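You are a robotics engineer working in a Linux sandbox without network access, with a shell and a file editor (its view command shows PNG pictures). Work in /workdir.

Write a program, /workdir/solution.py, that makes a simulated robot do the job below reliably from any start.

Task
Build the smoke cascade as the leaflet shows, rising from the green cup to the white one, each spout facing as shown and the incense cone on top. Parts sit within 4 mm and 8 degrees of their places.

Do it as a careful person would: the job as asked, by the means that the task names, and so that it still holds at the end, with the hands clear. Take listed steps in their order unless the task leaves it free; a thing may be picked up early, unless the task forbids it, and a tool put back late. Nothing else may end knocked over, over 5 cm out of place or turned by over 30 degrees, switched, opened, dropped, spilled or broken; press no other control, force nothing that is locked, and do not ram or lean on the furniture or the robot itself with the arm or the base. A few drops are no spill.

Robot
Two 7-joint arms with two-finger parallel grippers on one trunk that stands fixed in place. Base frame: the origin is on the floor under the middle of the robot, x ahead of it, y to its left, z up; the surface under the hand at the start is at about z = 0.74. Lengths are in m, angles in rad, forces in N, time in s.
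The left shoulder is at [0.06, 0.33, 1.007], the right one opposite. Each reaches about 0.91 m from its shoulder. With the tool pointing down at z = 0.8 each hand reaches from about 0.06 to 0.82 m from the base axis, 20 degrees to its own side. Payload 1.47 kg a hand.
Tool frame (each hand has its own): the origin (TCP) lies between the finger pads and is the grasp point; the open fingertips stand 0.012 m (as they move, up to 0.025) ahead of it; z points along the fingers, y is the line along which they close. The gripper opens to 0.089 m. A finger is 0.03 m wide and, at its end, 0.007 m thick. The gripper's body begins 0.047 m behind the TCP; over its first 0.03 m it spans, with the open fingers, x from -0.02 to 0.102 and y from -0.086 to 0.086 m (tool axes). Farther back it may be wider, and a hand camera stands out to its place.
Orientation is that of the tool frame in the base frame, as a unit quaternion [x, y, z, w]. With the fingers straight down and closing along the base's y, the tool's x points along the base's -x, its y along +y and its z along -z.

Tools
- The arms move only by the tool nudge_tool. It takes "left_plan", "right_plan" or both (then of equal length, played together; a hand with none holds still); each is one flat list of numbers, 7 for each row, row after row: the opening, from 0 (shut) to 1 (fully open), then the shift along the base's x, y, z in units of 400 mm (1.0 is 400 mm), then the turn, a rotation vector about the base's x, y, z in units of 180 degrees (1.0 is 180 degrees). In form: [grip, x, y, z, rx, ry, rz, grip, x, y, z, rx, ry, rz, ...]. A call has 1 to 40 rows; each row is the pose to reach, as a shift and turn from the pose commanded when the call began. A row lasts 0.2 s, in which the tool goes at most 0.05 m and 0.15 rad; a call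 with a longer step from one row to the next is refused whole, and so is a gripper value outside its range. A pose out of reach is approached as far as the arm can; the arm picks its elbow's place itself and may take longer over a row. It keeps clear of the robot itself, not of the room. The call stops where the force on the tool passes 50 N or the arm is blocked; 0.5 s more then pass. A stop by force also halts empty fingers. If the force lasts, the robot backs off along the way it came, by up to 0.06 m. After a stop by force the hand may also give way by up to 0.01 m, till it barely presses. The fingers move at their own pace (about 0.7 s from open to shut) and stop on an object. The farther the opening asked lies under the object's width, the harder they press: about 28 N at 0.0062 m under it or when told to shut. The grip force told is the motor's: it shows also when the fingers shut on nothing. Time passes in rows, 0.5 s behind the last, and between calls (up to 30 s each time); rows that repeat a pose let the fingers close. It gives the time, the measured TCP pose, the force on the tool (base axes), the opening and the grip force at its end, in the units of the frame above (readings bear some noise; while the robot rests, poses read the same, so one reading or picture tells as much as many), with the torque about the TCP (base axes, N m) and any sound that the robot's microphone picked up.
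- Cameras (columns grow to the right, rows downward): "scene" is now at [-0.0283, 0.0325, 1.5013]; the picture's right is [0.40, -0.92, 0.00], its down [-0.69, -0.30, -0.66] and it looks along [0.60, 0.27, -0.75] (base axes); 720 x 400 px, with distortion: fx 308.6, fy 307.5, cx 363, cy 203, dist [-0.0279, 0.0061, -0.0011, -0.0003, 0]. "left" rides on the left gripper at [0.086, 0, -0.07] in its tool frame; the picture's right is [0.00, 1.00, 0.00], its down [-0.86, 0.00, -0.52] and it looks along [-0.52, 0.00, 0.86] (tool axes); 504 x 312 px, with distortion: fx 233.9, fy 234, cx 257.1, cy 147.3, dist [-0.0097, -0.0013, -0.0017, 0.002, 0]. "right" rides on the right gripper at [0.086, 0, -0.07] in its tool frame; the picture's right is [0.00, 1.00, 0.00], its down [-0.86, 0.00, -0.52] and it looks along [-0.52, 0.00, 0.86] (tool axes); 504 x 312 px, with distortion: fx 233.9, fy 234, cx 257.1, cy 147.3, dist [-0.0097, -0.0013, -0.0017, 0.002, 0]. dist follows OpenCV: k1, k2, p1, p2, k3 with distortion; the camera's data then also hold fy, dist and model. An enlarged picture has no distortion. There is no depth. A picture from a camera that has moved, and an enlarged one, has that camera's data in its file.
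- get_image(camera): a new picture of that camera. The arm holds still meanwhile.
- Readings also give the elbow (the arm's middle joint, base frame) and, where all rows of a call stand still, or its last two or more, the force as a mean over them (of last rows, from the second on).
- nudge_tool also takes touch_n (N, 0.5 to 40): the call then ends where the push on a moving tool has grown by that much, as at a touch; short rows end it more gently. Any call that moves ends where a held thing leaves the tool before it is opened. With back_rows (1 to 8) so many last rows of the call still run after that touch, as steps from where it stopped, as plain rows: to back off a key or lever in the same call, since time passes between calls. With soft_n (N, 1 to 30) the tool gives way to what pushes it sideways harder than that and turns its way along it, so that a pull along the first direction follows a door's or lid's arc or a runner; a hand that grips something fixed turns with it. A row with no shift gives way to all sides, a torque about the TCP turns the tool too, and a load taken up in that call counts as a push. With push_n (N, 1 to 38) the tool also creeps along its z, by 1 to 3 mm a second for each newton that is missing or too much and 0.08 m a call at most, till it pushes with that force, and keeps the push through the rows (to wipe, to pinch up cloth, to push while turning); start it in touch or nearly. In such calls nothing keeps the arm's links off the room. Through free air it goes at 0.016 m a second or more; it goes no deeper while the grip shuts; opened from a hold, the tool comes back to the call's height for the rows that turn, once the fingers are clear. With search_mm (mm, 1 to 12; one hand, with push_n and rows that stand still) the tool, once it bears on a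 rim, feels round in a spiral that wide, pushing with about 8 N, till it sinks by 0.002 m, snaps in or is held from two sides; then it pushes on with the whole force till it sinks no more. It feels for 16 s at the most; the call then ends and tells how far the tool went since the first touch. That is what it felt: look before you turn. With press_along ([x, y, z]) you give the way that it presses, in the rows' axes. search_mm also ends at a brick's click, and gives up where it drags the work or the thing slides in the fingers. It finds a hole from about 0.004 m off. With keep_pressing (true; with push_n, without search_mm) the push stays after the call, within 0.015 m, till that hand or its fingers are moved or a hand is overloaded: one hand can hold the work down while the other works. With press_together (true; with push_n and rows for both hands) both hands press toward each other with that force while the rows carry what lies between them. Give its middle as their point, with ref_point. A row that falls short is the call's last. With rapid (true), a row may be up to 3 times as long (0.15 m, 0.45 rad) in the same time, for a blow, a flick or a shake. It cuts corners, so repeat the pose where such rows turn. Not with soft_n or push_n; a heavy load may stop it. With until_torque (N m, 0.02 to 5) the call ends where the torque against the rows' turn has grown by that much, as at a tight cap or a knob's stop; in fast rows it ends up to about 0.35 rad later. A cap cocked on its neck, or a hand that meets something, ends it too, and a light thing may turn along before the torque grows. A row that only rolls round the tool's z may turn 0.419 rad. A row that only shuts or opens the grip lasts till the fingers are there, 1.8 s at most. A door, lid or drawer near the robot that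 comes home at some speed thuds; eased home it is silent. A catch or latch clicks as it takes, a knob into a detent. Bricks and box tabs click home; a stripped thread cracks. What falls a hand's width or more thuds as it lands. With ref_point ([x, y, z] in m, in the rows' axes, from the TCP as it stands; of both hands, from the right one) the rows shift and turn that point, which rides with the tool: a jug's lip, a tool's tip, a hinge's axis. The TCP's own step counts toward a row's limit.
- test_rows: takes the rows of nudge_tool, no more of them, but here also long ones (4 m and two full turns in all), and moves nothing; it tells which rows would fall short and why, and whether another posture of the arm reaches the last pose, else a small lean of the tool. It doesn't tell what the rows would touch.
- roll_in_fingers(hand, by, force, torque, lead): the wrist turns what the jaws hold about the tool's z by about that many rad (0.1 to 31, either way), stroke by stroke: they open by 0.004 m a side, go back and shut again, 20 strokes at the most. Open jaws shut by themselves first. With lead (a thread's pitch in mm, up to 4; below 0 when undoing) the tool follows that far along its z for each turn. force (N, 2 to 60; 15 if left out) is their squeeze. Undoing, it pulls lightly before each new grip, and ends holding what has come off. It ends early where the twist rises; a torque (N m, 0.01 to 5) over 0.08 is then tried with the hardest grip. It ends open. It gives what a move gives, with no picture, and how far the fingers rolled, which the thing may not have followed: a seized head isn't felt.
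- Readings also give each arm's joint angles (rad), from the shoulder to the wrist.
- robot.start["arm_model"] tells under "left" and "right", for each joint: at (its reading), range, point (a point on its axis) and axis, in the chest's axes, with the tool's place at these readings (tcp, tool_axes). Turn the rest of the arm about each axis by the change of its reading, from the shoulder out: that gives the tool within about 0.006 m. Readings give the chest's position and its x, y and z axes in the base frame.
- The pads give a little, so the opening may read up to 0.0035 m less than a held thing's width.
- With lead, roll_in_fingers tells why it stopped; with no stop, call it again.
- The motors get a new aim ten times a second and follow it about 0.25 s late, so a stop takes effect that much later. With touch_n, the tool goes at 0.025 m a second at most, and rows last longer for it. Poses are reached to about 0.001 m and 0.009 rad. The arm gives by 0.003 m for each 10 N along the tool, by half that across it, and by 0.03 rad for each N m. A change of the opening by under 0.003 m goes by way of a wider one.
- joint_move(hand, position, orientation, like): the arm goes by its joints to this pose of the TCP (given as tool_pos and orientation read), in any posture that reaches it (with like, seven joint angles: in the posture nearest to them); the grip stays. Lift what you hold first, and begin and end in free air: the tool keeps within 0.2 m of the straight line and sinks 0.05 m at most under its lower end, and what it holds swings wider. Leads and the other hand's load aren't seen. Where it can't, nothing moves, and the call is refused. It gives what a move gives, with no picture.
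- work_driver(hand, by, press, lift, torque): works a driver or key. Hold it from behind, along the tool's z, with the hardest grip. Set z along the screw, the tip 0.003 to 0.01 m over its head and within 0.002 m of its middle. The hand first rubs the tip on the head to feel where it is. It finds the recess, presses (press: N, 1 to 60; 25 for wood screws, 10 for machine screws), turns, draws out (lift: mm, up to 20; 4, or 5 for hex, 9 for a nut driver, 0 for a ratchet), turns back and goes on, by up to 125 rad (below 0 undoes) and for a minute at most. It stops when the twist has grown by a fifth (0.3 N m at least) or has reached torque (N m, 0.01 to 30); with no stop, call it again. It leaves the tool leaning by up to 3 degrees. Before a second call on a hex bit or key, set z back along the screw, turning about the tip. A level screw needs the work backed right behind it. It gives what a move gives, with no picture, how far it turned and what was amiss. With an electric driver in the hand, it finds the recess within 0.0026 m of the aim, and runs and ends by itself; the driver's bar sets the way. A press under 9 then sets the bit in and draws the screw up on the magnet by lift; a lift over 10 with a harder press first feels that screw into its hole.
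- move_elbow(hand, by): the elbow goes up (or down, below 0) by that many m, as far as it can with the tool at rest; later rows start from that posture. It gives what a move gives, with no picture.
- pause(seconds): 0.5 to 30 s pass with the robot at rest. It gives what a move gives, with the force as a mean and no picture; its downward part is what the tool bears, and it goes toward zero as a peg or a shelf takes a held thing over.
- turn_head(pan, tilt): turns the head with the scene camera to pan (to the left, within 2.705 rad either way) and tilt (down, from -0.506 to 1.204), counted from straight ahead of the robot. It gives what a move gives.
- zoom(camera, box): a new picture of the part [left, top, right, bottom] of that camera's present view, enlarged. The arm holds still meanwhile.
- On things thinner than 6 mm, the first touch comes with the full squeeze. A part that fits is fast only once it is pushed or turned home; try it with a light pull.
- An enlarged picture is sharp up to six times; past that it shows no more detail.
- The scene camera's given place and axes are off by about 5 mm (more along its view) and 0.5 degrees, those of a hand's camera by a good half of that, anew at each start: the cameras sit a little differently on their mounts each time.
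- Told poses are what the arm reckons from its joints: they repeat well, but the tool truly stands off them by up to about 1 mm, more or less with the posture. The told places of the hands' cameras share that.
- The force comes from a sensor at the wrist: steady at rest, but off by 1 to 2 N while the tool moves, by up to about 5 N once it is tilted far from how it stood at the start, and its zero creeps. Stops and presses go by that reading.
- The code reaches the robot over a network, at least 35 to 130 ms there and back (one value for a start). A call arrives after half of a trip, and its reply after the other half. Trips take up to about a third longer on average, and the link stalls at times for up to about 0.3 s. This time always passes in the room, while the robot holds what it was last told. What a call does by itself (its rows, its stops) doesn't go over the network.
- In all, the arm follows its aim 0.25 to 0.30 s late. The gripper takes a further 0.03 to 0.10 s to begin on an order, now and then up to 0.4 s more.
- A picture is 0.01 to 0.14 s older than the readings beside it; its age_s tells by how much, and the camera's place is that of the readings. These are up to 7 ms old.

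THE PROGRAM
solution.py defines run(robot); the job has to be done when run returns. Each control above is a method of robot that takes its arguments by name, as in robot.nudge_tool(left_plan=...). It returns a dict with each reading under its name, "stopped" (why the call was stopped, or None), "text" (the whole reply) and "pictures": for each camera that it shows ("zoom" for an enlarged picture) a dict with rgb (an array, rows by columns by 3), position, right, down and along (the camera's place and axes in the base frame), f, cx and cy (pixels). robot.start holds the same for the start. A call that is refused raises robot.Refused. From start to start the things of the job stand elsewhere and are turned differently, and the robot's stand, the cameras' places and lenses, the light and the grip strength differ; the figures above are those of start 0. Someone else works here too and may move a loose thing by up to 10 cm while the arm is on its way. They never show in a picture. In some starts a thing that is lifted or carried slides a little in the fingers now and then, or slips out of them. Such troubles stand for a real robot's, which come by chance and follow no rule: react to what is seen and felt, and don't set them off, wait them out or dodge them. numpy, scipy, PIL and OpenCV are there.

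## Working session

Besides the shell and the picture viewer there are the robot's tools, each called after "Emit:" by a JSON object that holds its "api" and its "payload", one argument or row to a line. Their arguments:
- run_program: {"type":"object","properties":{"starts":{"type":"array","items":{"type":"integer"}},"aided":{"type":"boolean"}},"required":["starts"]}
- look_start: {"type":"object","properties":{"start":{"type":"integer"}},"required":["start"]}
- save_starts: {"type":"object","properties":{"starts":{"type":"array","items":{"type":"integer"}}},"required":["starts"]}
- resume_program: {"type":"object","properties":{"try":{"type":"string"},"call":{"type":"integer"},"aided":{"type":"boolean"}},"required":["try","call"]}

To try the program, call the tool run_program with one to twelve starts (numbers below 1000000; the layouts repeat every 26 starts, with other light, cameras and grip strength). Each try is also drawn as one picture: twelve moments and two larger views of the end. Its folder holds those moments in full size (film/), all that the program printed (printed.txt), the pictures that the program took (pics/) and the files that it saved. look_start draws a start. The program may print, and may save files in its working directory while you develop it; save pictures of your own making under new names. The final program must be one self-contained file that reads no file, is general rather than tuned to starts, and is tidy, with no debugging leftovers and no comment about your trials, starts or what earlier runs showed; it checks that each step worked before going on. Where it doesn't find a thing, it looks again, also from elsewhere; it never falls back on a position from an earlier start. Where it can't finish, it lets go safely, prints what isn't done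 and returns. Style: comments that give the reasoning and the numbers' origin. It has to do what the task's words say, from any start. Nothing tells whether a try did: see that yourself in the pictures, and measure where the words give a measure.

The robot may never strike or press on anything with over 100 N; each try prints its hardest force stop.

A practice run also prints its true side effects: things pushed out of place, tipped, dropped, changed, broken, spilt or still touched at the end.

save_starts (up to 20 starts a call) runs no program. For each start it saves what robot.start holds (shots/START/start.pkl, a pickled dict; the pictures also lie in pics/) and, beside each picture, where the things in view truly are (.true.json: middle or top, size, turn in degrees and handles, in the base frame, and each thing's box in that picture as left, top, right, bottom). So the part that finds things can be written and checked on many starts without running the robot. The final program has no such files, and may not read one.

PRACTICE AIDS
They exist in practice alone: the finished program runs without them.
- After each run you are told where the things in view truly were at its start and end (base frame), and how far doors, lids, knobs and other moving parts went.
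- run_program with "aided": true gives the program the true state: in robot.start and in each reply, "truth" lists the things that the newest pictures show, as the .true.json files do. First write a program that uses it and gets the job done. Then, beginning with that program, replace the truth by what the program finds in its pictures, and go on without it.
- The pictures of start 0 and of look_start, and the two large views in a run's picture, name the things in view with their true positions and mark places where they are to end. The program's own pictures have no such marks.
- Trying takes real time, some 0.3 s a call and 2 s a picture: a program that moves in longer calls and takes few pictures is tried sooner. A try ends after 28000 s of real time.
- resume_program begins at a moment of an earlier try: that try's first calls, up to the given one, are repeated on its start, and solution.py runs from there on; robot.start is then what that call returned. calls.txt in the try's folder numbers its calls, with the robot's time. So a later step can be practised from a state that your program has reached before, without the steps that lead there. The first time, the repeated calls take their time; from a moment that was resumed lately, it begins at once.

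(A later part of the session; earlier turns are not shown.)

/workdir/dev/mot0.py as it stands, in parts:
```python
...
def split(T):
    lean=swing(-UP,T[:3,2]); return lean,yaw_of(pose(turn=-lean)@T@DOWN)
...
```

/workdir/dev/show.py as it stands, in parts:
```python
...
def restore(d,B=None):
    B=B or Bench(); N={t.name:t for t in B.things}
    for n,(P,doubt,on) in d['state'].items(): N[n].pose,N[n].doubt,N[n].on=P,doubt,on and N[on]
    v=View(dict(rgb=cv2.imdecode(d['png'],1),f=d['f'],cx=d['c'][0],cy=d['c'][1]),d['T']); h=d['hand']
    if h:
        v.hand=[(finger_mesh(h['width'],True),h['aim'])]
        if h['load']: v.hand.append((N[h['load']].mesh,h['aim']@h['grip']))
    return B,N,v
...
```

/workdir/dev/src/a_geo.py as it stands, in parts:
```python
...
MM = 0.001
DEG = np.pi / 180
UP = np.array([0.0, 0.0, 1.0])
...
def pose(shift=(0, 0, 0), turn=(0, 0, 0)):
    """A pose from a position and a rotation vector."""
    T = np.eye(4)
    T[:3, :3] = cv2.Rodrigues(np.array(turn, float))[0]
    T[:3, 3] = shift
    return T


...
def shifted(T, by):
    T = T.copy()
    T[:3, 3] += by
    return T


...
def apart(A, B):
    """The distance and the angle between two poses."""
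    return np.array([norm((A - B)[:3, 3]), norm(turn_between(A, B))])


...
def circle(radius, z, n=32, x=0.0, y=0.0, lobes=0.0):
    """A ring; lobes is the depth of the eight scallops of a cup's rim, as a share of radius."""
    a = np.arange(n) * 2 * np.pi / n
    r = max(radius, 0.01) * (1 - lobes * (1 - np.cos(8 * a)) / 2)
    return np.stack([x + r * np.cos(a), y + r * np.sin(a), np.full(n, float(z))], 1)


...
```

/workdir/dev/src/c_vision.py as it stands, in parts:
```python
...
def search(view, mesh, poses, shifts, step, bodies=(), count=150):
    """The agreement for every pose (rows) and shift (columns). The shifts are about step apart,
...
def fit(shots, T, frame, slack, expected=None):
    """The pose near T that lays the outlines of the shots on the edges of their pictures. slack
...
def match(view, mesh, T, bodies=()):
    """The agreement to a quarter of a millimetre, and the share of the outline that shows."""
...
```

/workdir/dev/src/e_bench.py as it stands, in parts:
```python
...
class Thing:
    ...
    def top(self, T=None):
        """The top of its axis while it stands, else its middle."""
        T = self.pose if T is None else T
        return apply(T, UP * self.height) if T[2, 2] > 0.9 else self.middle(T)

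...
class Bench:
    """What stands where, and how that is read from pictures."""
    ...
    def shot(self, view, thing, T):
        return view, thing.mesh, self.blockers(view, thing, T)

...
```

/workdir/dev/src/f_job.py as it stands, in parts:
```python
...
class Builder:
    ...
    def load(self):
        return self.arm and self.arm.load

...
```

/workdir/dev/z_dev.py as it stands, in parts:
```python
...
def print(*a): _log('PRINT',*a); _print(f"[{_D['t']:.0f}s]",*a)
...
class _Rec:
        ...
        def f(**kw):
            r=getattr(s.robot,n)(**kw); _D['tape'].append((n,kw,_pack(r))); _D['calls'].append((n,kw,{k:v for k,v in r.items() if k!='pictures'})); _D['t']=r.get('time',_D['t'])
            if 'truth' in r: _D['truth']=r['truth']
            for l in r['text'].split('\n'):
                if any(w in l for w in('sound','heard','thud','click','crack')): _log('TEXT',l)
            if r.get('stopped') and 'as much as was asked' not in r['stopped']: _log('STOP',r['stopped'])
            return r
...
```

```bash
cd /workdir/dev; cat > q8.py <<'E'
from show import *
import re,multiprocessing as mp
def one(f):
    L=open(f).read().split('\n'); out=[]; V=None; B=Bench()
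    for i,l in enumerate(L):
        if ' ease left' in l and ' grip ' in L[i+1] and ' track ' in L[i+2] and ' track ' in L[i+3]:
            k=int(re.search(r'v(\d+) track',L[i+3])[1]); V=V or pickle.load(open(f[:-7]+'log.pkl','rb'))['vis']
            B,N,v=restore(V[k],B); p=N[V[k]['name']]; G=p.pose
            def m(G):
                T=fit([B.shot(v,p,G)],G,pose(p.top(G)),np.array([0.3*MM,0.3*MM,0,0,0,0.2*DEG]))
                return B.match(v,p,T)[0],apart(T,G)[0]*1000
            neg=[m(shifted(G,d))[0] for d in circle(4.5*MM,0,8)]
            out.append((p.name,B.match(v,p,G)[0],*m(G),max(neg),m(shifted(G,-UP*0.006))[0],f.split('/')[3],k))
    return out
fs=[f for f in sorted(glob.glob('/workdir/runs/0[2-4]*/dev.txt')) if int(f.split('/')[3][:3])>=24]
R=sum(mp.Pool(4).map(one,fs),[]); pickle.dump(R,open('/tmp/q8.pkl','wb'))
for n in dict.fromkeys(r[0] for r in R):
    A=np.array([r[1:6] for r in R if r[0]==n]); print(n,len(A),'raw',np.percentile(A[:,0],[0,10,50]),'fit',np.percentile(A[:,1],[0,5,50]),'moved',A[:,2].max().round(1),'neg',np.percentile(A[:,3],[50,90,100]),'z6',np.percentile(A[:,4],[50,90,100]))
print([r for r in R if r[2]<0.5])
E
nproc; OMP_NUM_THREADS=1 python3 q8.py
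```

```text
2
shortest stem 49 raw [0.14 0.24 0.34] fit [0.36 0.63 0.76] moved 1.8 neg [0.33 0.41 0.57] z6 [0.29 0.33 0.39]
green cup 49 raw [0.4  0.49 0.6 ] fit [0.48 0.54 0.78] moved 1.2 neg [0.19 0.24 0.29] z6 [0.34 0.49 0.62]
short stem 40 raw [0.23 0.34 0.48] fit [0.64 0.66 0.81] moved 1.7 neg [0.38 0.47 0.49] z6 [0.35 0.41 0.46]
yellow cup 41 raw [0.39 0.52 0.66] fit [0.52 0.6  0.79] moved 1.5 neg [0.15 0.19 0.28] z6 [0.34 0.61 0.71]
long stem 39 raw [0.18 0.33 0.57] fit [0.32 0.65 0.78] moved 1.5 neg [0.39 0.45 0.51] z6 [0.41 0.46 0.6 ]
blue cup 35 raw [0.36 0.59 0.74] fit [0.7  0.75 0.79] moved 1.2 neg [0.14 0.18 0.21] z6 [0.37 0.64 0.71]
longest stem 34 raw [0.15 0.47 0.67] fit [0.66 0.7  0.8 ] moved 1.3 neg [0.34 0.45 0.52] z6 [0.39 0.44 0.7 ]
white cup 34 raw [0.48 0.54 0.69] fit [0.6  0.62 0.74] moved 1.0 neg [0.15 0.21 0.26] z6 [0.3  0.51 0.72]
collar 34 raw [0.4  0.49 0.6 ] fit [0.72 0.8  0.85] moved 1.2 neg [0.21 0.27 0.3 ] z6 [0.37 0.65 0.82]
incense cone 28 raw [0.24 0.32 0.58] fit [0.61 0.63 0.75] moved 1.4 neg [0.22 0.29 0.39] z6 [0.49 0.78 0.89]
[('shortest stem', np.float32(0.18335742), np.float32(0.35828605), np.float64(0.5289764419532597), np.float32(0.3527524), np.float32(0.26078752), '028_start27', 29), ('long stem', np.float32(0.33111104), np.float32(0.37794524), np.float64(0.23603255925237346), np.float32(0.21025684), np.float32(0.3298649), '028_start30', 90), ('long stem', np.float32(0.17506038), np.float32(0.3160556), np.float64(0.7570448156494621), np.float32(0.50760025), np.float32(0.60488576), '028_start30', 159), ('green cup', np.float32(0.5249396), np.float32(0.4821836), np.float64(0.36899980649900527), np.float32(0.29366758), np.float32(0.2596878), '034_start53', 24)]
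```

```bash
cd /workdir/dev; wc -l src/*.py; cat mk.sh; cat ed.py
```

```text
   228 src/a_geo.py
   111 src/b_models.py
   220 src/c_vision.py
   270 src/d_arm.py
   524 src/e_bench.py
   760 src/f_job.py
  2113 total
#!/bin/bash
cd /workdir/dev
if [ "$1" = final ]; then cat src/[a-y]_*.py > ../solution.py; else cat src/[a-y]_*.py z_dev.py $1 > ../solution.py; fi
python3 -m py_compile ../solution.py && wc -l ../solution.py
def sub(f,a,b):
    f='/workdir/dev/'+f; s=open(f).read(); assert s.count(a)==1,(f,a,s.count(a)); open(f,'w').write(s.replace(a,b))
def between(f,a,b,new):
    f='/workdir/dev/'+f; s=open(f).read(); i=s.index(a); j=s.index(b,i) if b else len(s); open(f,'w').write(s[:i]+new+s[j:])
```

```bash
cd /workdir/dev; cat src/e_bench.py
```

```text
# ---------------------------------------------------------------- the things
# Choices are weighed by costs, whose unit is the harm of tilting the tool by 10 degrees.

class Thing:
    """period is the turn after which it looks the same (0 if it is round); step (mm) and turns
    are the spacing and the number of yaws of the search for it; for tint see Bench.coloured()."""

    def __init__(self, name, mesh, period, step, turns, tint, spacing=2.5 * MM):
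        self.name, self.mesh, self.period, self.tint = name, mesh, period, np.array(tint)
        self.step, self.yaws = step * MM, np.arange(turns) * period / turns
        self.skin = mesh.cloud(spacing)
        self.corners = grid(*zip(mesh.V.min(0), mesh.V.max(0)))
        self.radius = norm(self.corners - self.corners.mean(0)).max()
        self.height = mesh.V[:, 2].max()
        self.pose = None            # None while it is not known, or in a hand
        self.last = None            # where its middle was last known to be
        self.doubt = 0.0            # how far off the pose may be
        self.on = None              # the thing that carries it

    def is_rough(self):
        """Whether it still needs a close look, after which the doubt is 0.5 to 3 mm."""
        return self.doubt > 5 * MM

    def middle(self, T=None):
        return apply(self.pose if T is None else T, UP * self.height / 2)

    def top(self, T=None):
        """The top of its axis while it stands, else its middle."""
        T = self.pose if T is None else T
        return apply(T, UP * self.height) if T[2, 2] > 0.9 else self.middle(T)

    def bottom(self, T):
        return apply(T, self.mesh.V)[:, 2].min()

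    def distance(self, point):
        return norm(apply(self.pose, self.skin) - point).min()

    def laid(self, T, level=TABLE):
        """T raised or lowered so that the thing touches that level."""
        return shifted(T, UP * (level - self.bottom(T)))

    def base(self):
        """The thing on the table that carries this one, else itself."""
        return self.on.base() if self.on else self

    def spins(self):
        """The turns about its own axis that make no difference."""
        return [upright(0, 0, 0, a) for a in np.arange(0, 6.28, self.period or np.pi / 8)]


class Part(Thing):
    """A thing that is to be fitted. The three methods that describe it take mm and degrees."""

    def __init__(self, *args):
        super().__init__(*args)
        self.is_stem = self.period == np.pi / 2
        self.origin = None          # where it last stood before it was taken up

    def fits(self, support, seat, entry):
        """It belongs at pose seat in the support's frame, which it enters by entry."""
        self.support, self.seat, self.entry = support, seat, entry * MM

    def held_at(self, width, yaws, heights, offsets):
        """The holds to choose from, as (cost, tool pose in the part's frame), best first.
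        Its axis, at one of the heights, meets the pads 5 mm from the fingertips and one of the
        offsets from their middle. The tool tilts about the closing line only, since the pads
        would turn the part at any other tilt."""
        self.width, self.holds = width * MM, []
        tilts = 0, 8, -8, 16, -16, 24, -24, 33, -33
        for yaw, z, offset, tilt in itertools.product(yaws, heights, offsets, tilts):
            T = pinch(UP * z * MM, yaw * DEG, tilt * DEG, self.width, offset * MM, 5 * MM)
            self.holds.append((abs(tilt) / 10 + abs(offset) / 8 + heights.index(z), T))
        self.holds.sort(key=first)

    def when_fallen(self, bands, rights):
        """A fallen part is taken by one of the bands (from, to, along its axis). Let go at
        a lean of up to rights, about half its tipping angle, it ends on its foot."""
        self.bands, self.rights = np.array(bands) * MM, rights

    def goal(self):
        T = self.support.pose @ self.seat
        return upright(*T[:3, 3], yaw_of(T))

    def at_goal(self):
        """With a quarter of the 4 mm and 8 degrees that the task allows to spare."""
        off = inv(self.goal()) @ self.pose
        turn = abs(wrap(yaw_of(off), self.period)) if self.period else 0
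        return (norm(self.middle() - self.middle(self.goal())) < 3 * MM
                and max(turn, lean_of(off)) < 6 * DEG)

    def seats_near(self, point, reach):
        """Where a part that was lost there may have dropped straight in."""
        return [T for T in (self.goal(), self.origin)
                if T is not None and norm((self.middle(T) - point)[:2]) < reach]

    def end_for_end(self, T):
        return T @ pose(UP * self.height, (np.pi, 0, 0))

    def lies(self):
        """Ways to lie on the table with the middle over the origin. From one to the next its
        ends move by two steps of the search."""
        angle = min(0.5, 4 * self.step / max(self.height, self.width))
        for lean in np.arange(0, 91 if self.is_stem else 181, 30) * DEG:
            turns = int(2 * np.pi * np.sin(lean) / angle) + 1
            for yaw in self.yaws if turns == 1 else np.arange(turns) * 2 * np.pi / turns:
                T = upright(0, 0, 0, yaw) @ pose(turn=(0, -lean, 0))
                yield self.laid(shifted(T, -self.middle(T)))

    def turns(self):
        """Ways to take the part as it is and put it down elsewhere, turned about the level
        closing line, as (cost, its pose, hold, width, its pose after the turn)."""
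        if stands(self.pose):
            for (cost, hold), spin in itertools.product(self.holds, self.spins()):
                yield cost, self.pose @ spin, hold, self.width, self.pose @ spin
        # The closing line is square to its axis, which leaves a choice where that is steep.
        steep = abs(self.pose[2, 2]) > np.cos(20 * DEG)
        axis, choices = self.pose[:, 0 if steep else 2], (4 if self.is_stem else 16) if steep else 2
        yaws = np.arctan2(axis[1], axis[0]) + np.arange(choices) * 2 * np.pi / choices
        starts = [self.pose, self.end_for_end(self.pose)] if self.is_stem else [self.pose]
        for start, yaw, band in itertools.product(starts, yaws, self.bands):
            yield from self.turns_by(start, yaw, *band)

    def turns_by(self, start, yaw, low, high):
        """Those of turns() that take it by one band from one side. A part that is upside down is
        first laid on its side, and one that can't be reached for a turn is only moved."""
        ahead, aside = upright(0, 0, 0, yaw)[:3, :2].T
        own = np.insert(apply(start, self.skin), 3, 0, 1)
        centre = apply(start, UP * (low + high) / 2)
        across = (own[(self.skin[:, 2] > low) & (self.skin[:, 2] < high), :3] - centre) @ aside
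        centre, width = centre + aside * (across.max() + across.min()) / 2, np.ptp(across)
        slant, boxes = np.arctan2(start[:3, 2] @ ahead, start[2, 2]), hull(width, width + 2 * PLAY)
        # The leans that it may be left at, and the places on the pads, each with its cost.
        leans = {(abs(lean) / 4, lean) for lean in self.rights * np.linspace(-1, 1, 5)}
        if lean_of(self.pose) > 105 * DEG:
            leans |= {(20 + abs(lean) / 10, lean) for lean in (-100, -85, 85, 100)}
        pads = sorted((abs(offset) / 6 + (12 - depth) / 4, offset * MM, depth * MM)
                      for offset in (0, 6, -6, 10, -10, 12.5, -12.5) for depth in (12, 7, 4))
        for tilt, (cost, lean) in itertools.product(np.linspace(-1, 1, 17) * SLANT,
                                                    leans | {(45, slant / DEG)}):
            last_tilt = tilt + wrap(slant - lean * DEG)
            if abs(last_tilt) > SLANT + 0.5 * DEG:
                continue
            # A hold high up on the part leaves the fingers more room, and lets it hang steadily.
            cost += (tilt ** 2 + last_tilt ** 2) * 2 + 100 * (own[:, 2].max() - centre[2])
            for pad_cost, offset, depth in pads:
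                T = pinch(centre, yaw, tilt, width, offset, depth)
                if lowest(T, boxes) > MM:
                    hold = inv(start) @ T
                    end = self.laid(tool_at((0, 0, 0), 0, last_tilt) @ inv(hold))
                    # Only the pads' own give may be taken up by the rest of the part.
                    if lowest(end @ hold, boxes) > MM and gap(T, boxes, own)[0] > -1.2 * MM:
                        yield cost + pad_cost, start, hold, width, end
                        break


def kit():
    """The basin, then the parts in the leaflet's order. The smaller a thing's details, the finer
    the step of the search for it. The tints are read from pictures of the kit."""
    basin = Thing("basin", basin_mesh(), 2 * np.pi, 6, 24, (-1.1, 0.04, -0.05))
    glazes = {"green": (-0.57, -0.27, -0.31), "yellow": (-0.4, 0.19, -0.63),
              "blue": (-0.83, -0.24, 0.32), "white": (-0.2, 0.03, -0.07)}
    parts, offsets = [], (0, 5, -5, 8, -8)      # off their middle, the pads clear a neighbour
    for name, length, (x, y), glaze, radius, spout in TIERS:
        stem = Part(f"{name} stem", stem_mesh(length), np.pi / 2, 3, 4, (-1.1, 0.3, -0.25))
        stem.fits(basin, upright(x * MM, y * MM, STEM_FOOT * MM), SOCKET_TOP - STEM_FOOT)
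        # Held at its top, it has the fingers above the cup of the tier below.
        stem.held_at(12, [0], (length - 10, length - 6), offsets)
        stem.when_fallen([(length - 18, length - 2), (length / 2 - 8, length / 2 + 8)], 0)
        cup = Part(f"{glaze} cup", cup_mesh(radius), 2 * np.pi, 3.5, 8, glazes[glaze])
        cup.fits(stem, upright(0, 0, (length - CUP_DEPTH) * MM, spout), CUP_DEPTH)
        # The pads lie on the flats between two scallops, as far from the spout as can be.
        cup.held_at(1.9 * radius, (22.5, -22.5, 157.5, 202.5), (24,), (0,))
        cup.when_fallen([(21, 32), (0, 10)], 16)
        parts += [stem, cup]
    # These two are held with the fingertips a few mm above the rim of what they enter.
    collar = Part("collar", collar_mesh(), 0, 2.5, 1, (-0.57, 0.2, -0.7))
    collar.fits(parts[-1], pose((0, 0, COLLAR_SEAT * MM)), CUP_RIM - COLLAR_SEAT)
    collar.held_at(24, [0], (24, 26), offsets)
    collar.when_fallen([(15, 27), (0, 8)], 16)
    cone = Part("incense cone", cone_mesh(), 0, 2.5, 1, (-1.0, 0.45, -0.42))
    cone.fits(collar, pose((0, 0, POCKET_FLOOR * MM)), COLLAR_TOP - POCKET_FLOOR)
    cone.held_at(15, [0], (14.5, 16.5), offsets)
    cone.when_fallen([(4, 17), (14, 24), (16, 26)], 12)
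    return [basin, *parts, collar, cone]


# ---------------------------------------------------------------- where they are

# A thing's own edges, some of them faint, give a match of 0.5 to 0.9, and stray ones about 0.2.
GOOD = 0.4          # enough for a thing that is put together with others, or only to be looked at
SURE = 0.56         # for a loose one, whose shadow has half of its outline too
ROUGH = 0.02        # the doubt after a search: twice what the scene camera is off by at 1 m

# The leaflet stands at the back of the table. In its frame: the corners of the table's top, with
# 0.07 m to spare since it may stand anywhere along there, and points on the wall behind.
TABLE_TOP = (-0.45, -0.54), (0.2, 0.54)
WALL = grid([0.21], np.arange(-0.9, 0.9, 0.025), np.arange(0, 0.5, 0.025))


class Bench:
    """What stands where, and how that is read from pictures."""

    def __init__(self):
        self.basin, *self.parts = kit()
        self.stems, self.cups = self.parts[0:-2:2], self.parts[1:-2:2]
        self.holder = Thing("stem holder", holder_mesh(), np.pi, 6, 45, (-0.5, 0.2, -0.3))
        self.leaflet = Thing("leaflet", leaflet_mesh(), 2 * np.pi, 10, 120, (-0.1, 0.02, -0.02),
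                             spacing=6 * MM)
        self.things = [self.basin, self.leaflet, self.holder, *self.parts]

    def known(self, but=()):
        return [thing for thing in self.things if thing.pose is not None and thing not in but]

    def fitted(self):
        return [part for part in self.parts if part.on is part.support]

    def family(self, thing):
        """The thing and all that it carries."""
        return sum((self.family(other) for other in self.things if other.on is thing), [thing])

    def set(self, thing, T, doubt):
        """A new pose for a thing; all that is put together with it goes along."""
        for other in self.family(thing.base()):
            if other is not thing:
                other.pose, other.doubt = T @ inv(thing.pose) @ other.pose, doubt
        thing.pose, thing.doubt, thing.last = T, doubt, thing.middle(T)

    def cloud(self, but=()):
        """Points on all known things and on the wall, each with its doubt."""
        skins = [(apply(thing.pose, thing.skin), thing.doubt) for thing in self.known(but)]
        if self.leaflet.pose is not None:
            skins.append((apply(self.leaflet.pose, WALL), 0.01))
        return np.vstack([np.zeros((0, 4))] + [np.insert(skin, 3, off, 1) for skin, off in skins])

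    def clearance(self, points, but):
        """How far each of the points is from the known things, as seen from above."""
        return cKDTree(self.cloud(but)[:, :2]).query(points[:, :2])[0]

    def on_table(self, points):
        if self.leaflet.pose is None:
            return np.ones(len(points), bool)
        own = apply(inv(self.leaflet.pose), points)[:, :2]
        return ((own > TABLE_TOP[0]) & (own < TABLE_TOP[1])).all(1)

    def blockers(self, view, thing, T):
        """The bodies that may hide some of a thing at pose T."""
        ray, bodies, family = thing.middle(T) - view.eye, list(view.hand), self.family(thing.base())
        for other in self.known([thing]):
            place = T @ inv(thing.pose) @ other.pose if other in family else other.pose
            to = other.middle(place) - view.eye
            if norm(to - ray * np.clip(to @ ray / (ray @ ray), 0, 1)) < thing.radius + other.radius:
                bodies.append((other.mesh, place))
        return bodies

    def shot(self, view, thing, T):
        return view, thing.mesh, self.blockers(view, thing, T)

    def match(self, view, thing, T):
        return match(view, thing.mesh, T, self.blockers(view, thing, T))

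    def coloured(self, view, thing, T, fallen):
        """Whether the picture has the thing's tint at pose T; the cups differ in little else.
        A tint is brightness, redness and blueness against the table round the thing, which takes
        out the light and the camera's cast. The leeway is about half the step from one glaze to
        the next, but wide for brightness, and wider for a fallen part, which shows other faces."""
        bodies = self.blockers(view, thing, T)
        skin = apply(T, thing.skin[::len(thing.skin) // 80 + 1])
        skin = skin[in_sight(view.eye, skin, [(thing.mesh, T), *bodies])]
        table = np.vstack([circle(thing.radius + out, TABLE, 32, *thing.middle(T)[:2])
                           for out in (0.02, 0.05, 0.09, 0.13)])
        table = table[in_sight(view.eye, table, bodies) & view.shows(table)][:32]
        r, g, b = view.colour(skin) - view.colour(table)
        leeway = np.array([0.7, 0.17, 0.25]) * (1.4 if fallen else 1)
        return (abs([g, r - g, b - g] - thing.tint) < leeway).all()

    # ------------------------------------------------------------ things that stand

    def shots(self, view, thing, T):
        """For a thing at pose T. All that is put together with it counts as one body, so that
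        a dark stem's end is placed by the whole basin."""
        shots = [self.shot(view, thing, T)]
        for other in self.family(thing.base()):
            if other is not thing:
                own = inv(thing.pose) @ other.pose
                if view.shows(apply(T @ own, other.skin[::10])).any():
                    shots.append((view, other.mesh.moved(own), self.blockers(view, other, T @ own)))
        return shots

    def settle(self, view, thing, T, reach, turn):
        """The best pose on the same level within reach and turn of T, its match, and the share
        of it that shows. The grid narrows, round by round, to what the picture resolves."""
        base = thing.base()
        if not base.period and abs(T[2, 2]) > 0.9:
            turn = 0
        finest = max(0.8 * MM, 1 / view.scale(thing.middle(T)))
        expected, slack = T, np.array([reach, reach, 0, 0, 0, turn / 4])
        while True:
            step = max(reach / 9, finest)
            n = int(np.ceil(turn * base.radius / step / 2))
            poses = [turned(T, UP * turn * k / max(n, 1), thing.top(T)) for k in range(-n, n + 1)]
            T = best_of(self.shots(view, thing, T), poses, level_grid(reach, step), step)
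            if step == finest:
                break
            reach, turn = 1.5 * step, min(turn, 3 * step / base.radius)
        fits = []       # a neighbouring edge can win on the grid, so the expected pose is tried too
        for start in (T, expected) if apart(T, expected)[0] < 5 * MM else (T,):
            shots = self.shots(view, thing, start)
            T = fit(shots, start, pose(thing.top(start)), slack, expected)
            matches = np.array([match(view, mesh, T, bodies) for _, mesh, bodies in shots])
            fits.append((matches.prod(1).sum(), T, *matches[0]))
        return max(fits, key=first)[1:]

    def faced(self, view, thing, T, otherwise=None):
        """T, or the look-alike of it that the picture favours; otherwise if it can't tell.
        The basin's sockets stand the same after half a turn and 8 mm, but for their colours;
        a cup is the same after an eighth of a turn, but for its spout."""
        bodies = self.blockers(view, thing, T)
        if thing is self.basin:
            rims = [apply(T, circle(11.5, SOCKET_TOP, 16, *t.socket) * MM) for t in TIERS[1:3]]
            yellow, blue = (view.colour(rim[in_sight(view.eye, rim, bodies)]) for rim in rims)
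            warmer = (yellow - blue) @ [1, 0, -1]       # about 1.4, by the glazes' tints
            if warmer < -0.3:
                return self.settle(view, thing, T @ upright(0, 8 * MM, 0, np.pi), 3 * MM, DEG)[0]
            return T if warmer > 0.3 or self.fitted() else otherwise
        if thing in self.cups:
            poses = [T @ upright(0, 0, 0, k * np.pi / 4) for k in range(8)]
            scores, blur = [], 0.4 * MM * view.scale(T[:3, 3])
            for P in poses:
                points, normals = outline(view, thing.mesh, P, bodies, 800)
                spout = apply(inv(P), points)[:, 0] > thing.corners[:, 1].max() + MM
                spout &= view.shows(points)
                points, normals = points[spout], normals[spout]
                scores.append(agreement(view, points, normals, blur)[0] if len(points) > 8 else 0)
            next_best, best = np.argsort(scores)[-2:]
            return poses[best] if scores[best] > max(scores[next_best] + 0.15, 0.3) else otherwise
        return T

    def track(self, view, thing, need=GOOD):
        """Brings a standing thing's pose up to date from a hand's picture; False if it isn't
        seen there. The last pose holds to 4 mm, or as far as its doubt says."""
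        if not stands(thing.pose):
            return False
        rough, reach = thing.is_rough(), max(1.5 * thing.doubt, 4 * MM)
        turn = min(0.6, max(3 * thing.doubt, 4 * MM) / thing.base().radius)
        T, score, share = self.settle(view, thing, thing.pose, reach, turn)
        if score < SURE and not rough:      # it may have been nudged
            wider = self.settle(view, thing, thing.pose, 0.025, 3 * turn)
            if wider[1] > max(score + 0.15, SURE) and wider[2] > 0.8 * share:
                T, score, share = wider
        if score < need or share < (0.25 if rough and thing is not self.leaflet else 0.1):
            return False
        if thing.on is self.holder:         # had the holder been moved, the next stem could pass
            score, share = self.match(view, self.holder, T @ inv(thing.pose) @ self.holder.pose)
            if score < 0.3 and share > 0.1:
                return False
        if rough:
            T = self.faced(view, thing, T)
        if T is not None:                   # it now holds to a pixel and a half
            self.set(thing, T, max(0.5 * MM, 1.5 / view.scale(thing.middle(T))))
        return T is not None

    def in_place(self, views, part):
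        """False if these pictures should show a part where it is thought to be, but don't."""
        scores, shares = np.array([self.match(view, part, part.pose) for view in views]).T
        return shares.sum() < 0.4 or scores @ shares > GOOD * shares.sum()

    def sort_stems(self, view):
        """Tells by their upper ends which stem stands in which of the holder's holes; False if
        the picture leaves that in doubt."""
        holes = [self.holder.pose @ pose((x * MM, 0, STEM_FOOT * MM)) for x in SLOTS]
        scores = np.zeros((4, 4))
        for (i, stem), (j, hole) in itertools.product(enumerate(self.stems), enumerate(holes)):
            points, normals = outline(view, stem.mesh, hole)
            end, blur = points[:, 2] > stem.top(hole)[2] - 6 * MM, view.scale(hole[:3, 3]) * MM / 2
            scores[i, j] = agreement(view, points[end], normals[end], blur,
                                     level_grid(3 * MM, MM)).max()
        order = max(itertools.permutations(range(4)), key=lambda js: scores[range(4), js].sum())
        for stem, j in zip(self.stems, order):
            stem.pose, stem.doubt, stem.on = holes[j], self.holder.doubt, self.holder
        return scores[range(4), order].min() > 0.3

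    # ------------------------------------------------------------ parts that may lie any way

    def unexplained(self, view, part):
        """A view without the edges of the other things, which a hand's camera puts right to
        2 mm and the head's to 10 mm. The holder's sides, and its grain, look much like a stem."""
        others = [t for t in self.known([part]) if view.shows(apply(t.pose, t.skin)).any()]
        view = view.without([outline(view, t.mesh, t.pose, count=800)[0] for t in others],
                            2 * MM if view.hand else 10 * MM)
        view.grain = 2.5 if part.is_stem else 1
        return view

    def alone(self, part, T):
        """Whether a part at pose T touches nothing but the table or the basin's floor."""
        others = self.cloud([part])[:, :3]
        others = cKDTree(others[others[:, 2] > TABLE + (BASIN_FLOOR + 3) * MM])
        return others.query(apply(T, part.skin))[0].min() > 5 * MM

    def tumble(self, views, part, T):
        """The best pose near T, found in ever finer steps, and its match. One picture doesn't
        tell the part's height, so then it is kept on its level."""
        level, single = part.bottom(T), len(views) == 1

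        def shots(T):
            return [self.shot(view, part, T) for view in views]

        def better(T, turns, step):
            poses = [turned(T, T[:3, :3] @ turn, part.middle(T)) for turn in turns]
            steps = np.arange(-2, 3) * step
            if single:
                poses = [part.laid(P, level) for P in poses]
            return best_of(shots(T), poses, grid(steps, steps, [0] if single else steps), step)

        for step, turn in ((2.5 * MM, 0.2), (1.8 * MM, 0.12), (1.2 * MM, 0.06), (0.8 * MM, 0.03)):
            T = better(T, grid((-turn, 0, turn), (-turn, 0, turn), [0]), step)
            if part.period and step > MM:
                T = better(T, grid([0], [0], np.arange(0, part.period, np.pi / 16)), step)
        slack = np.r_[3 * MM, 3 * MM, 3 * MM * (not single), [3 * DEG] * 3]
        T = fit(shots(T), T, pose(part.middle(T)), slack)
        scores, shares = np.array([self.match(view, part, T) for view in views]).T
        # A scrap of an outline matches too easily, and nothing floats or leans on air.
        propped = part.bottom(T) > TABLE + 0.015 or (part.is_stem and 0.2 < abs(T[2, 2]) < 0.98)
        belief = 0.7 if propped and self.alone(part, T) else 1
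        return T, belief * scores @ shares / max(shares.sum(), 0.6 if single else 0.9)

    def pin_down(self, views, part):
        """Places a part from two close pictures, within ROUGH of where it is thought to be and up
        to 35 mm over the table, which takes in the holder's top and the basin's sockets."""
        views, step = [self.unexplained(view, part) for view in views], 3.5 * MM
        poses = [shifted(T, part.middle() * [1, 1, 0]) for T in part.lies()]
        across = np.arange(-6, 7) * step
        shifts = grid(across, across, np.arange(11) * step)
        scores = sum(search(view, part.mesh, poses, shifts, step,
                            self.blockers(view, part, part.pose), 100) for view in views)
        starts = [shifted(poses[k], shifts[scores[k].argmax()]) for k in np.argsort(-scores.max(1))]
        T, score = max((self.tumble(views, part, T) for T in [part.pose] + starts[:8]), key=second)
        if score < SURE or not any(self.coloured(view, part, T, fallen=True) for view in views):
            return False
        for view in views:
            T = self.faced(view, part, T, otherwise=T)
        self.set(part, self.at_rest(part, T), MM)
        return True

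    def at_rest(self, part, T):
        """Two pictures give a height to about 5 mm and a lean to about 5 degrees. What the part
        must be resting on tells them better."""
        middle = part.middle(T)
        if part.is_stem and T[2, 2] < 0:    # its ends are alike
            T = part.end_for_end(T)
        if lean_of(T) < max(5 * DEG, 6 * MM / part.height):
            T = upright(*(middle - UP * part.height / 2), yaw_of(T))
            for seat in part.seats_near(middle, 5 * MM):
                if abs(T[2, 3] - seat[2, 3]) < 5 * MM:
                    return part.laid(T, seat[2, 3])
        alone = self.alone(part, T)
        if alone and part.is_stem and lean_of(T) > 70 * DEG:    # then it lies flat on one side
            T = turned(T, swing(T[:3, 2], T[:3, 2] * [1, 1, 0]), middle)
            side = max([*T[:3, :2].T, *-T[:3, :2].T], key=lambda normal: normal[2])
            T = turned(T, swing(side, UP), middle)
        in_basin = norm((middle - self.basin.middle())[:2]) < 0.08
        floor = TABLE + BASIN_FLOOR * MM * in_basin
        rests = -6 * MM < part.bottom(T) - floor < (8 if alone else 3) * MM
        return part.laid(T, floor) if rests else T

    # ------------------------------------------------------------ searching the table

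    def candidates(self, view, thing, poses, cells):
        """Those poses, shifted by one of cells, where the picture's edges suit the thing,
        best first."""
        cells = cells[view.shows(cells + UP * (TABLE + 0.015))]
        # Within a tile the thing is seen from nearly the same side, so one outline will do.
        tiles = np.round(cells[:, :2] / (0.4 * (view.eye[2] - TABLE))) @ [1, 1000]
        best, which = np.zeros(len(cells)), np.zeros(len(cells), int)
        for tile in (tiles == k for k in np.unique(tiles)):
            middle = cells[tile].mean(0)
            scores = search(view, thing.mesh, [shifted(T, middle) for T in poses],
                            cells[tile] - middle, thing.step, count=100)
            best[tile], which[tile] = scores.max(0), scores.argmax(0)
        same = min(0.5 * thing.radius, ROUGH if thing in self.parts else np.inf)
        while len(best) and best.max() > 0.25:
            k = best.argmax()
            yield shifted(poses[which[k]], cells[k])
            best[norm(cells - cells[k]) < same] = 0

    def find(self, views, thing, centre, reach, fallen=False):
        """Searches the table in these pictures for a thing, by its edges and its colour."""
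        cells = level_grid(reach, thing.step) + [*centre[:2], 0]
        cells = cells[(norm((cells - centre)[:, :2]) < reach) & self.on_table(cells)]
        poses = [upright(0, 0, TABLE, yaw) for yaw in thing.yaws]
        if thing in self.parts and not fallen:      # it stands free, unlike its likeness in print
            cells = cells[self.clearance(cells, [thing]) > thing.width / 2]
        if fallen:                      # it may also lie on the holder or across the basin
            views, poses = [self.unexplained(view, thing) for view in views], list(thing.lies())
            raised = cells[self.clearance(cells, [self.leaflet, *self.parts]) < 0.01]
            cells = np.vstack([cells, raised + UP * self.holder.height])
        elif thing is self.leaflet:     # it faces the robot
            poses = [T for T in poses if T[:2, 0] @ unit(centre[:2]) > 0.6]
        elif thing.pose is not None:    # pushed aside, it isn't turned half round
            poses = [T @ spin for T in poses for spin in thing.spins()]
            poses = [T for T in poses if T[:, 0] @ thing.pose[:, 0] > 0.2]
        # With all the ways to lie there are more likely places, and stray edges match better.
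        tries, beyond_doubt = (40, 0.72) if fallen else (15, 0.6)
        found = [(0, None, None)]
        for view in views:
            for T in itertools.islice(self.candidates(view, thing, poses, cells), tries):
                bodies = self.blockers(view, thing, T)
                if not (self.coloured(view, thing, T, fallen)
                        and in_sight(view.eye, thing.top(T)[None], bodies)[0]):
                    continue
                if fallen:
                    T, score = self.tumble([view], thing, T)
                else:
                    turn = thing.period / len(thing.yaws)
                    T, score, share = self.settle(view, thing, T, 0.015, turn)
                    score *= min(share / 0.7, 1)
                found.append((score, T, view))
                if score > beyond_doubt:
                    break
        score, T, view = max(found, key=first)
        if score > GOOD:
            self.set(thing, self.faced(view, thing, T, otherwise=T), ROUGH)
        return score > GOOD
```

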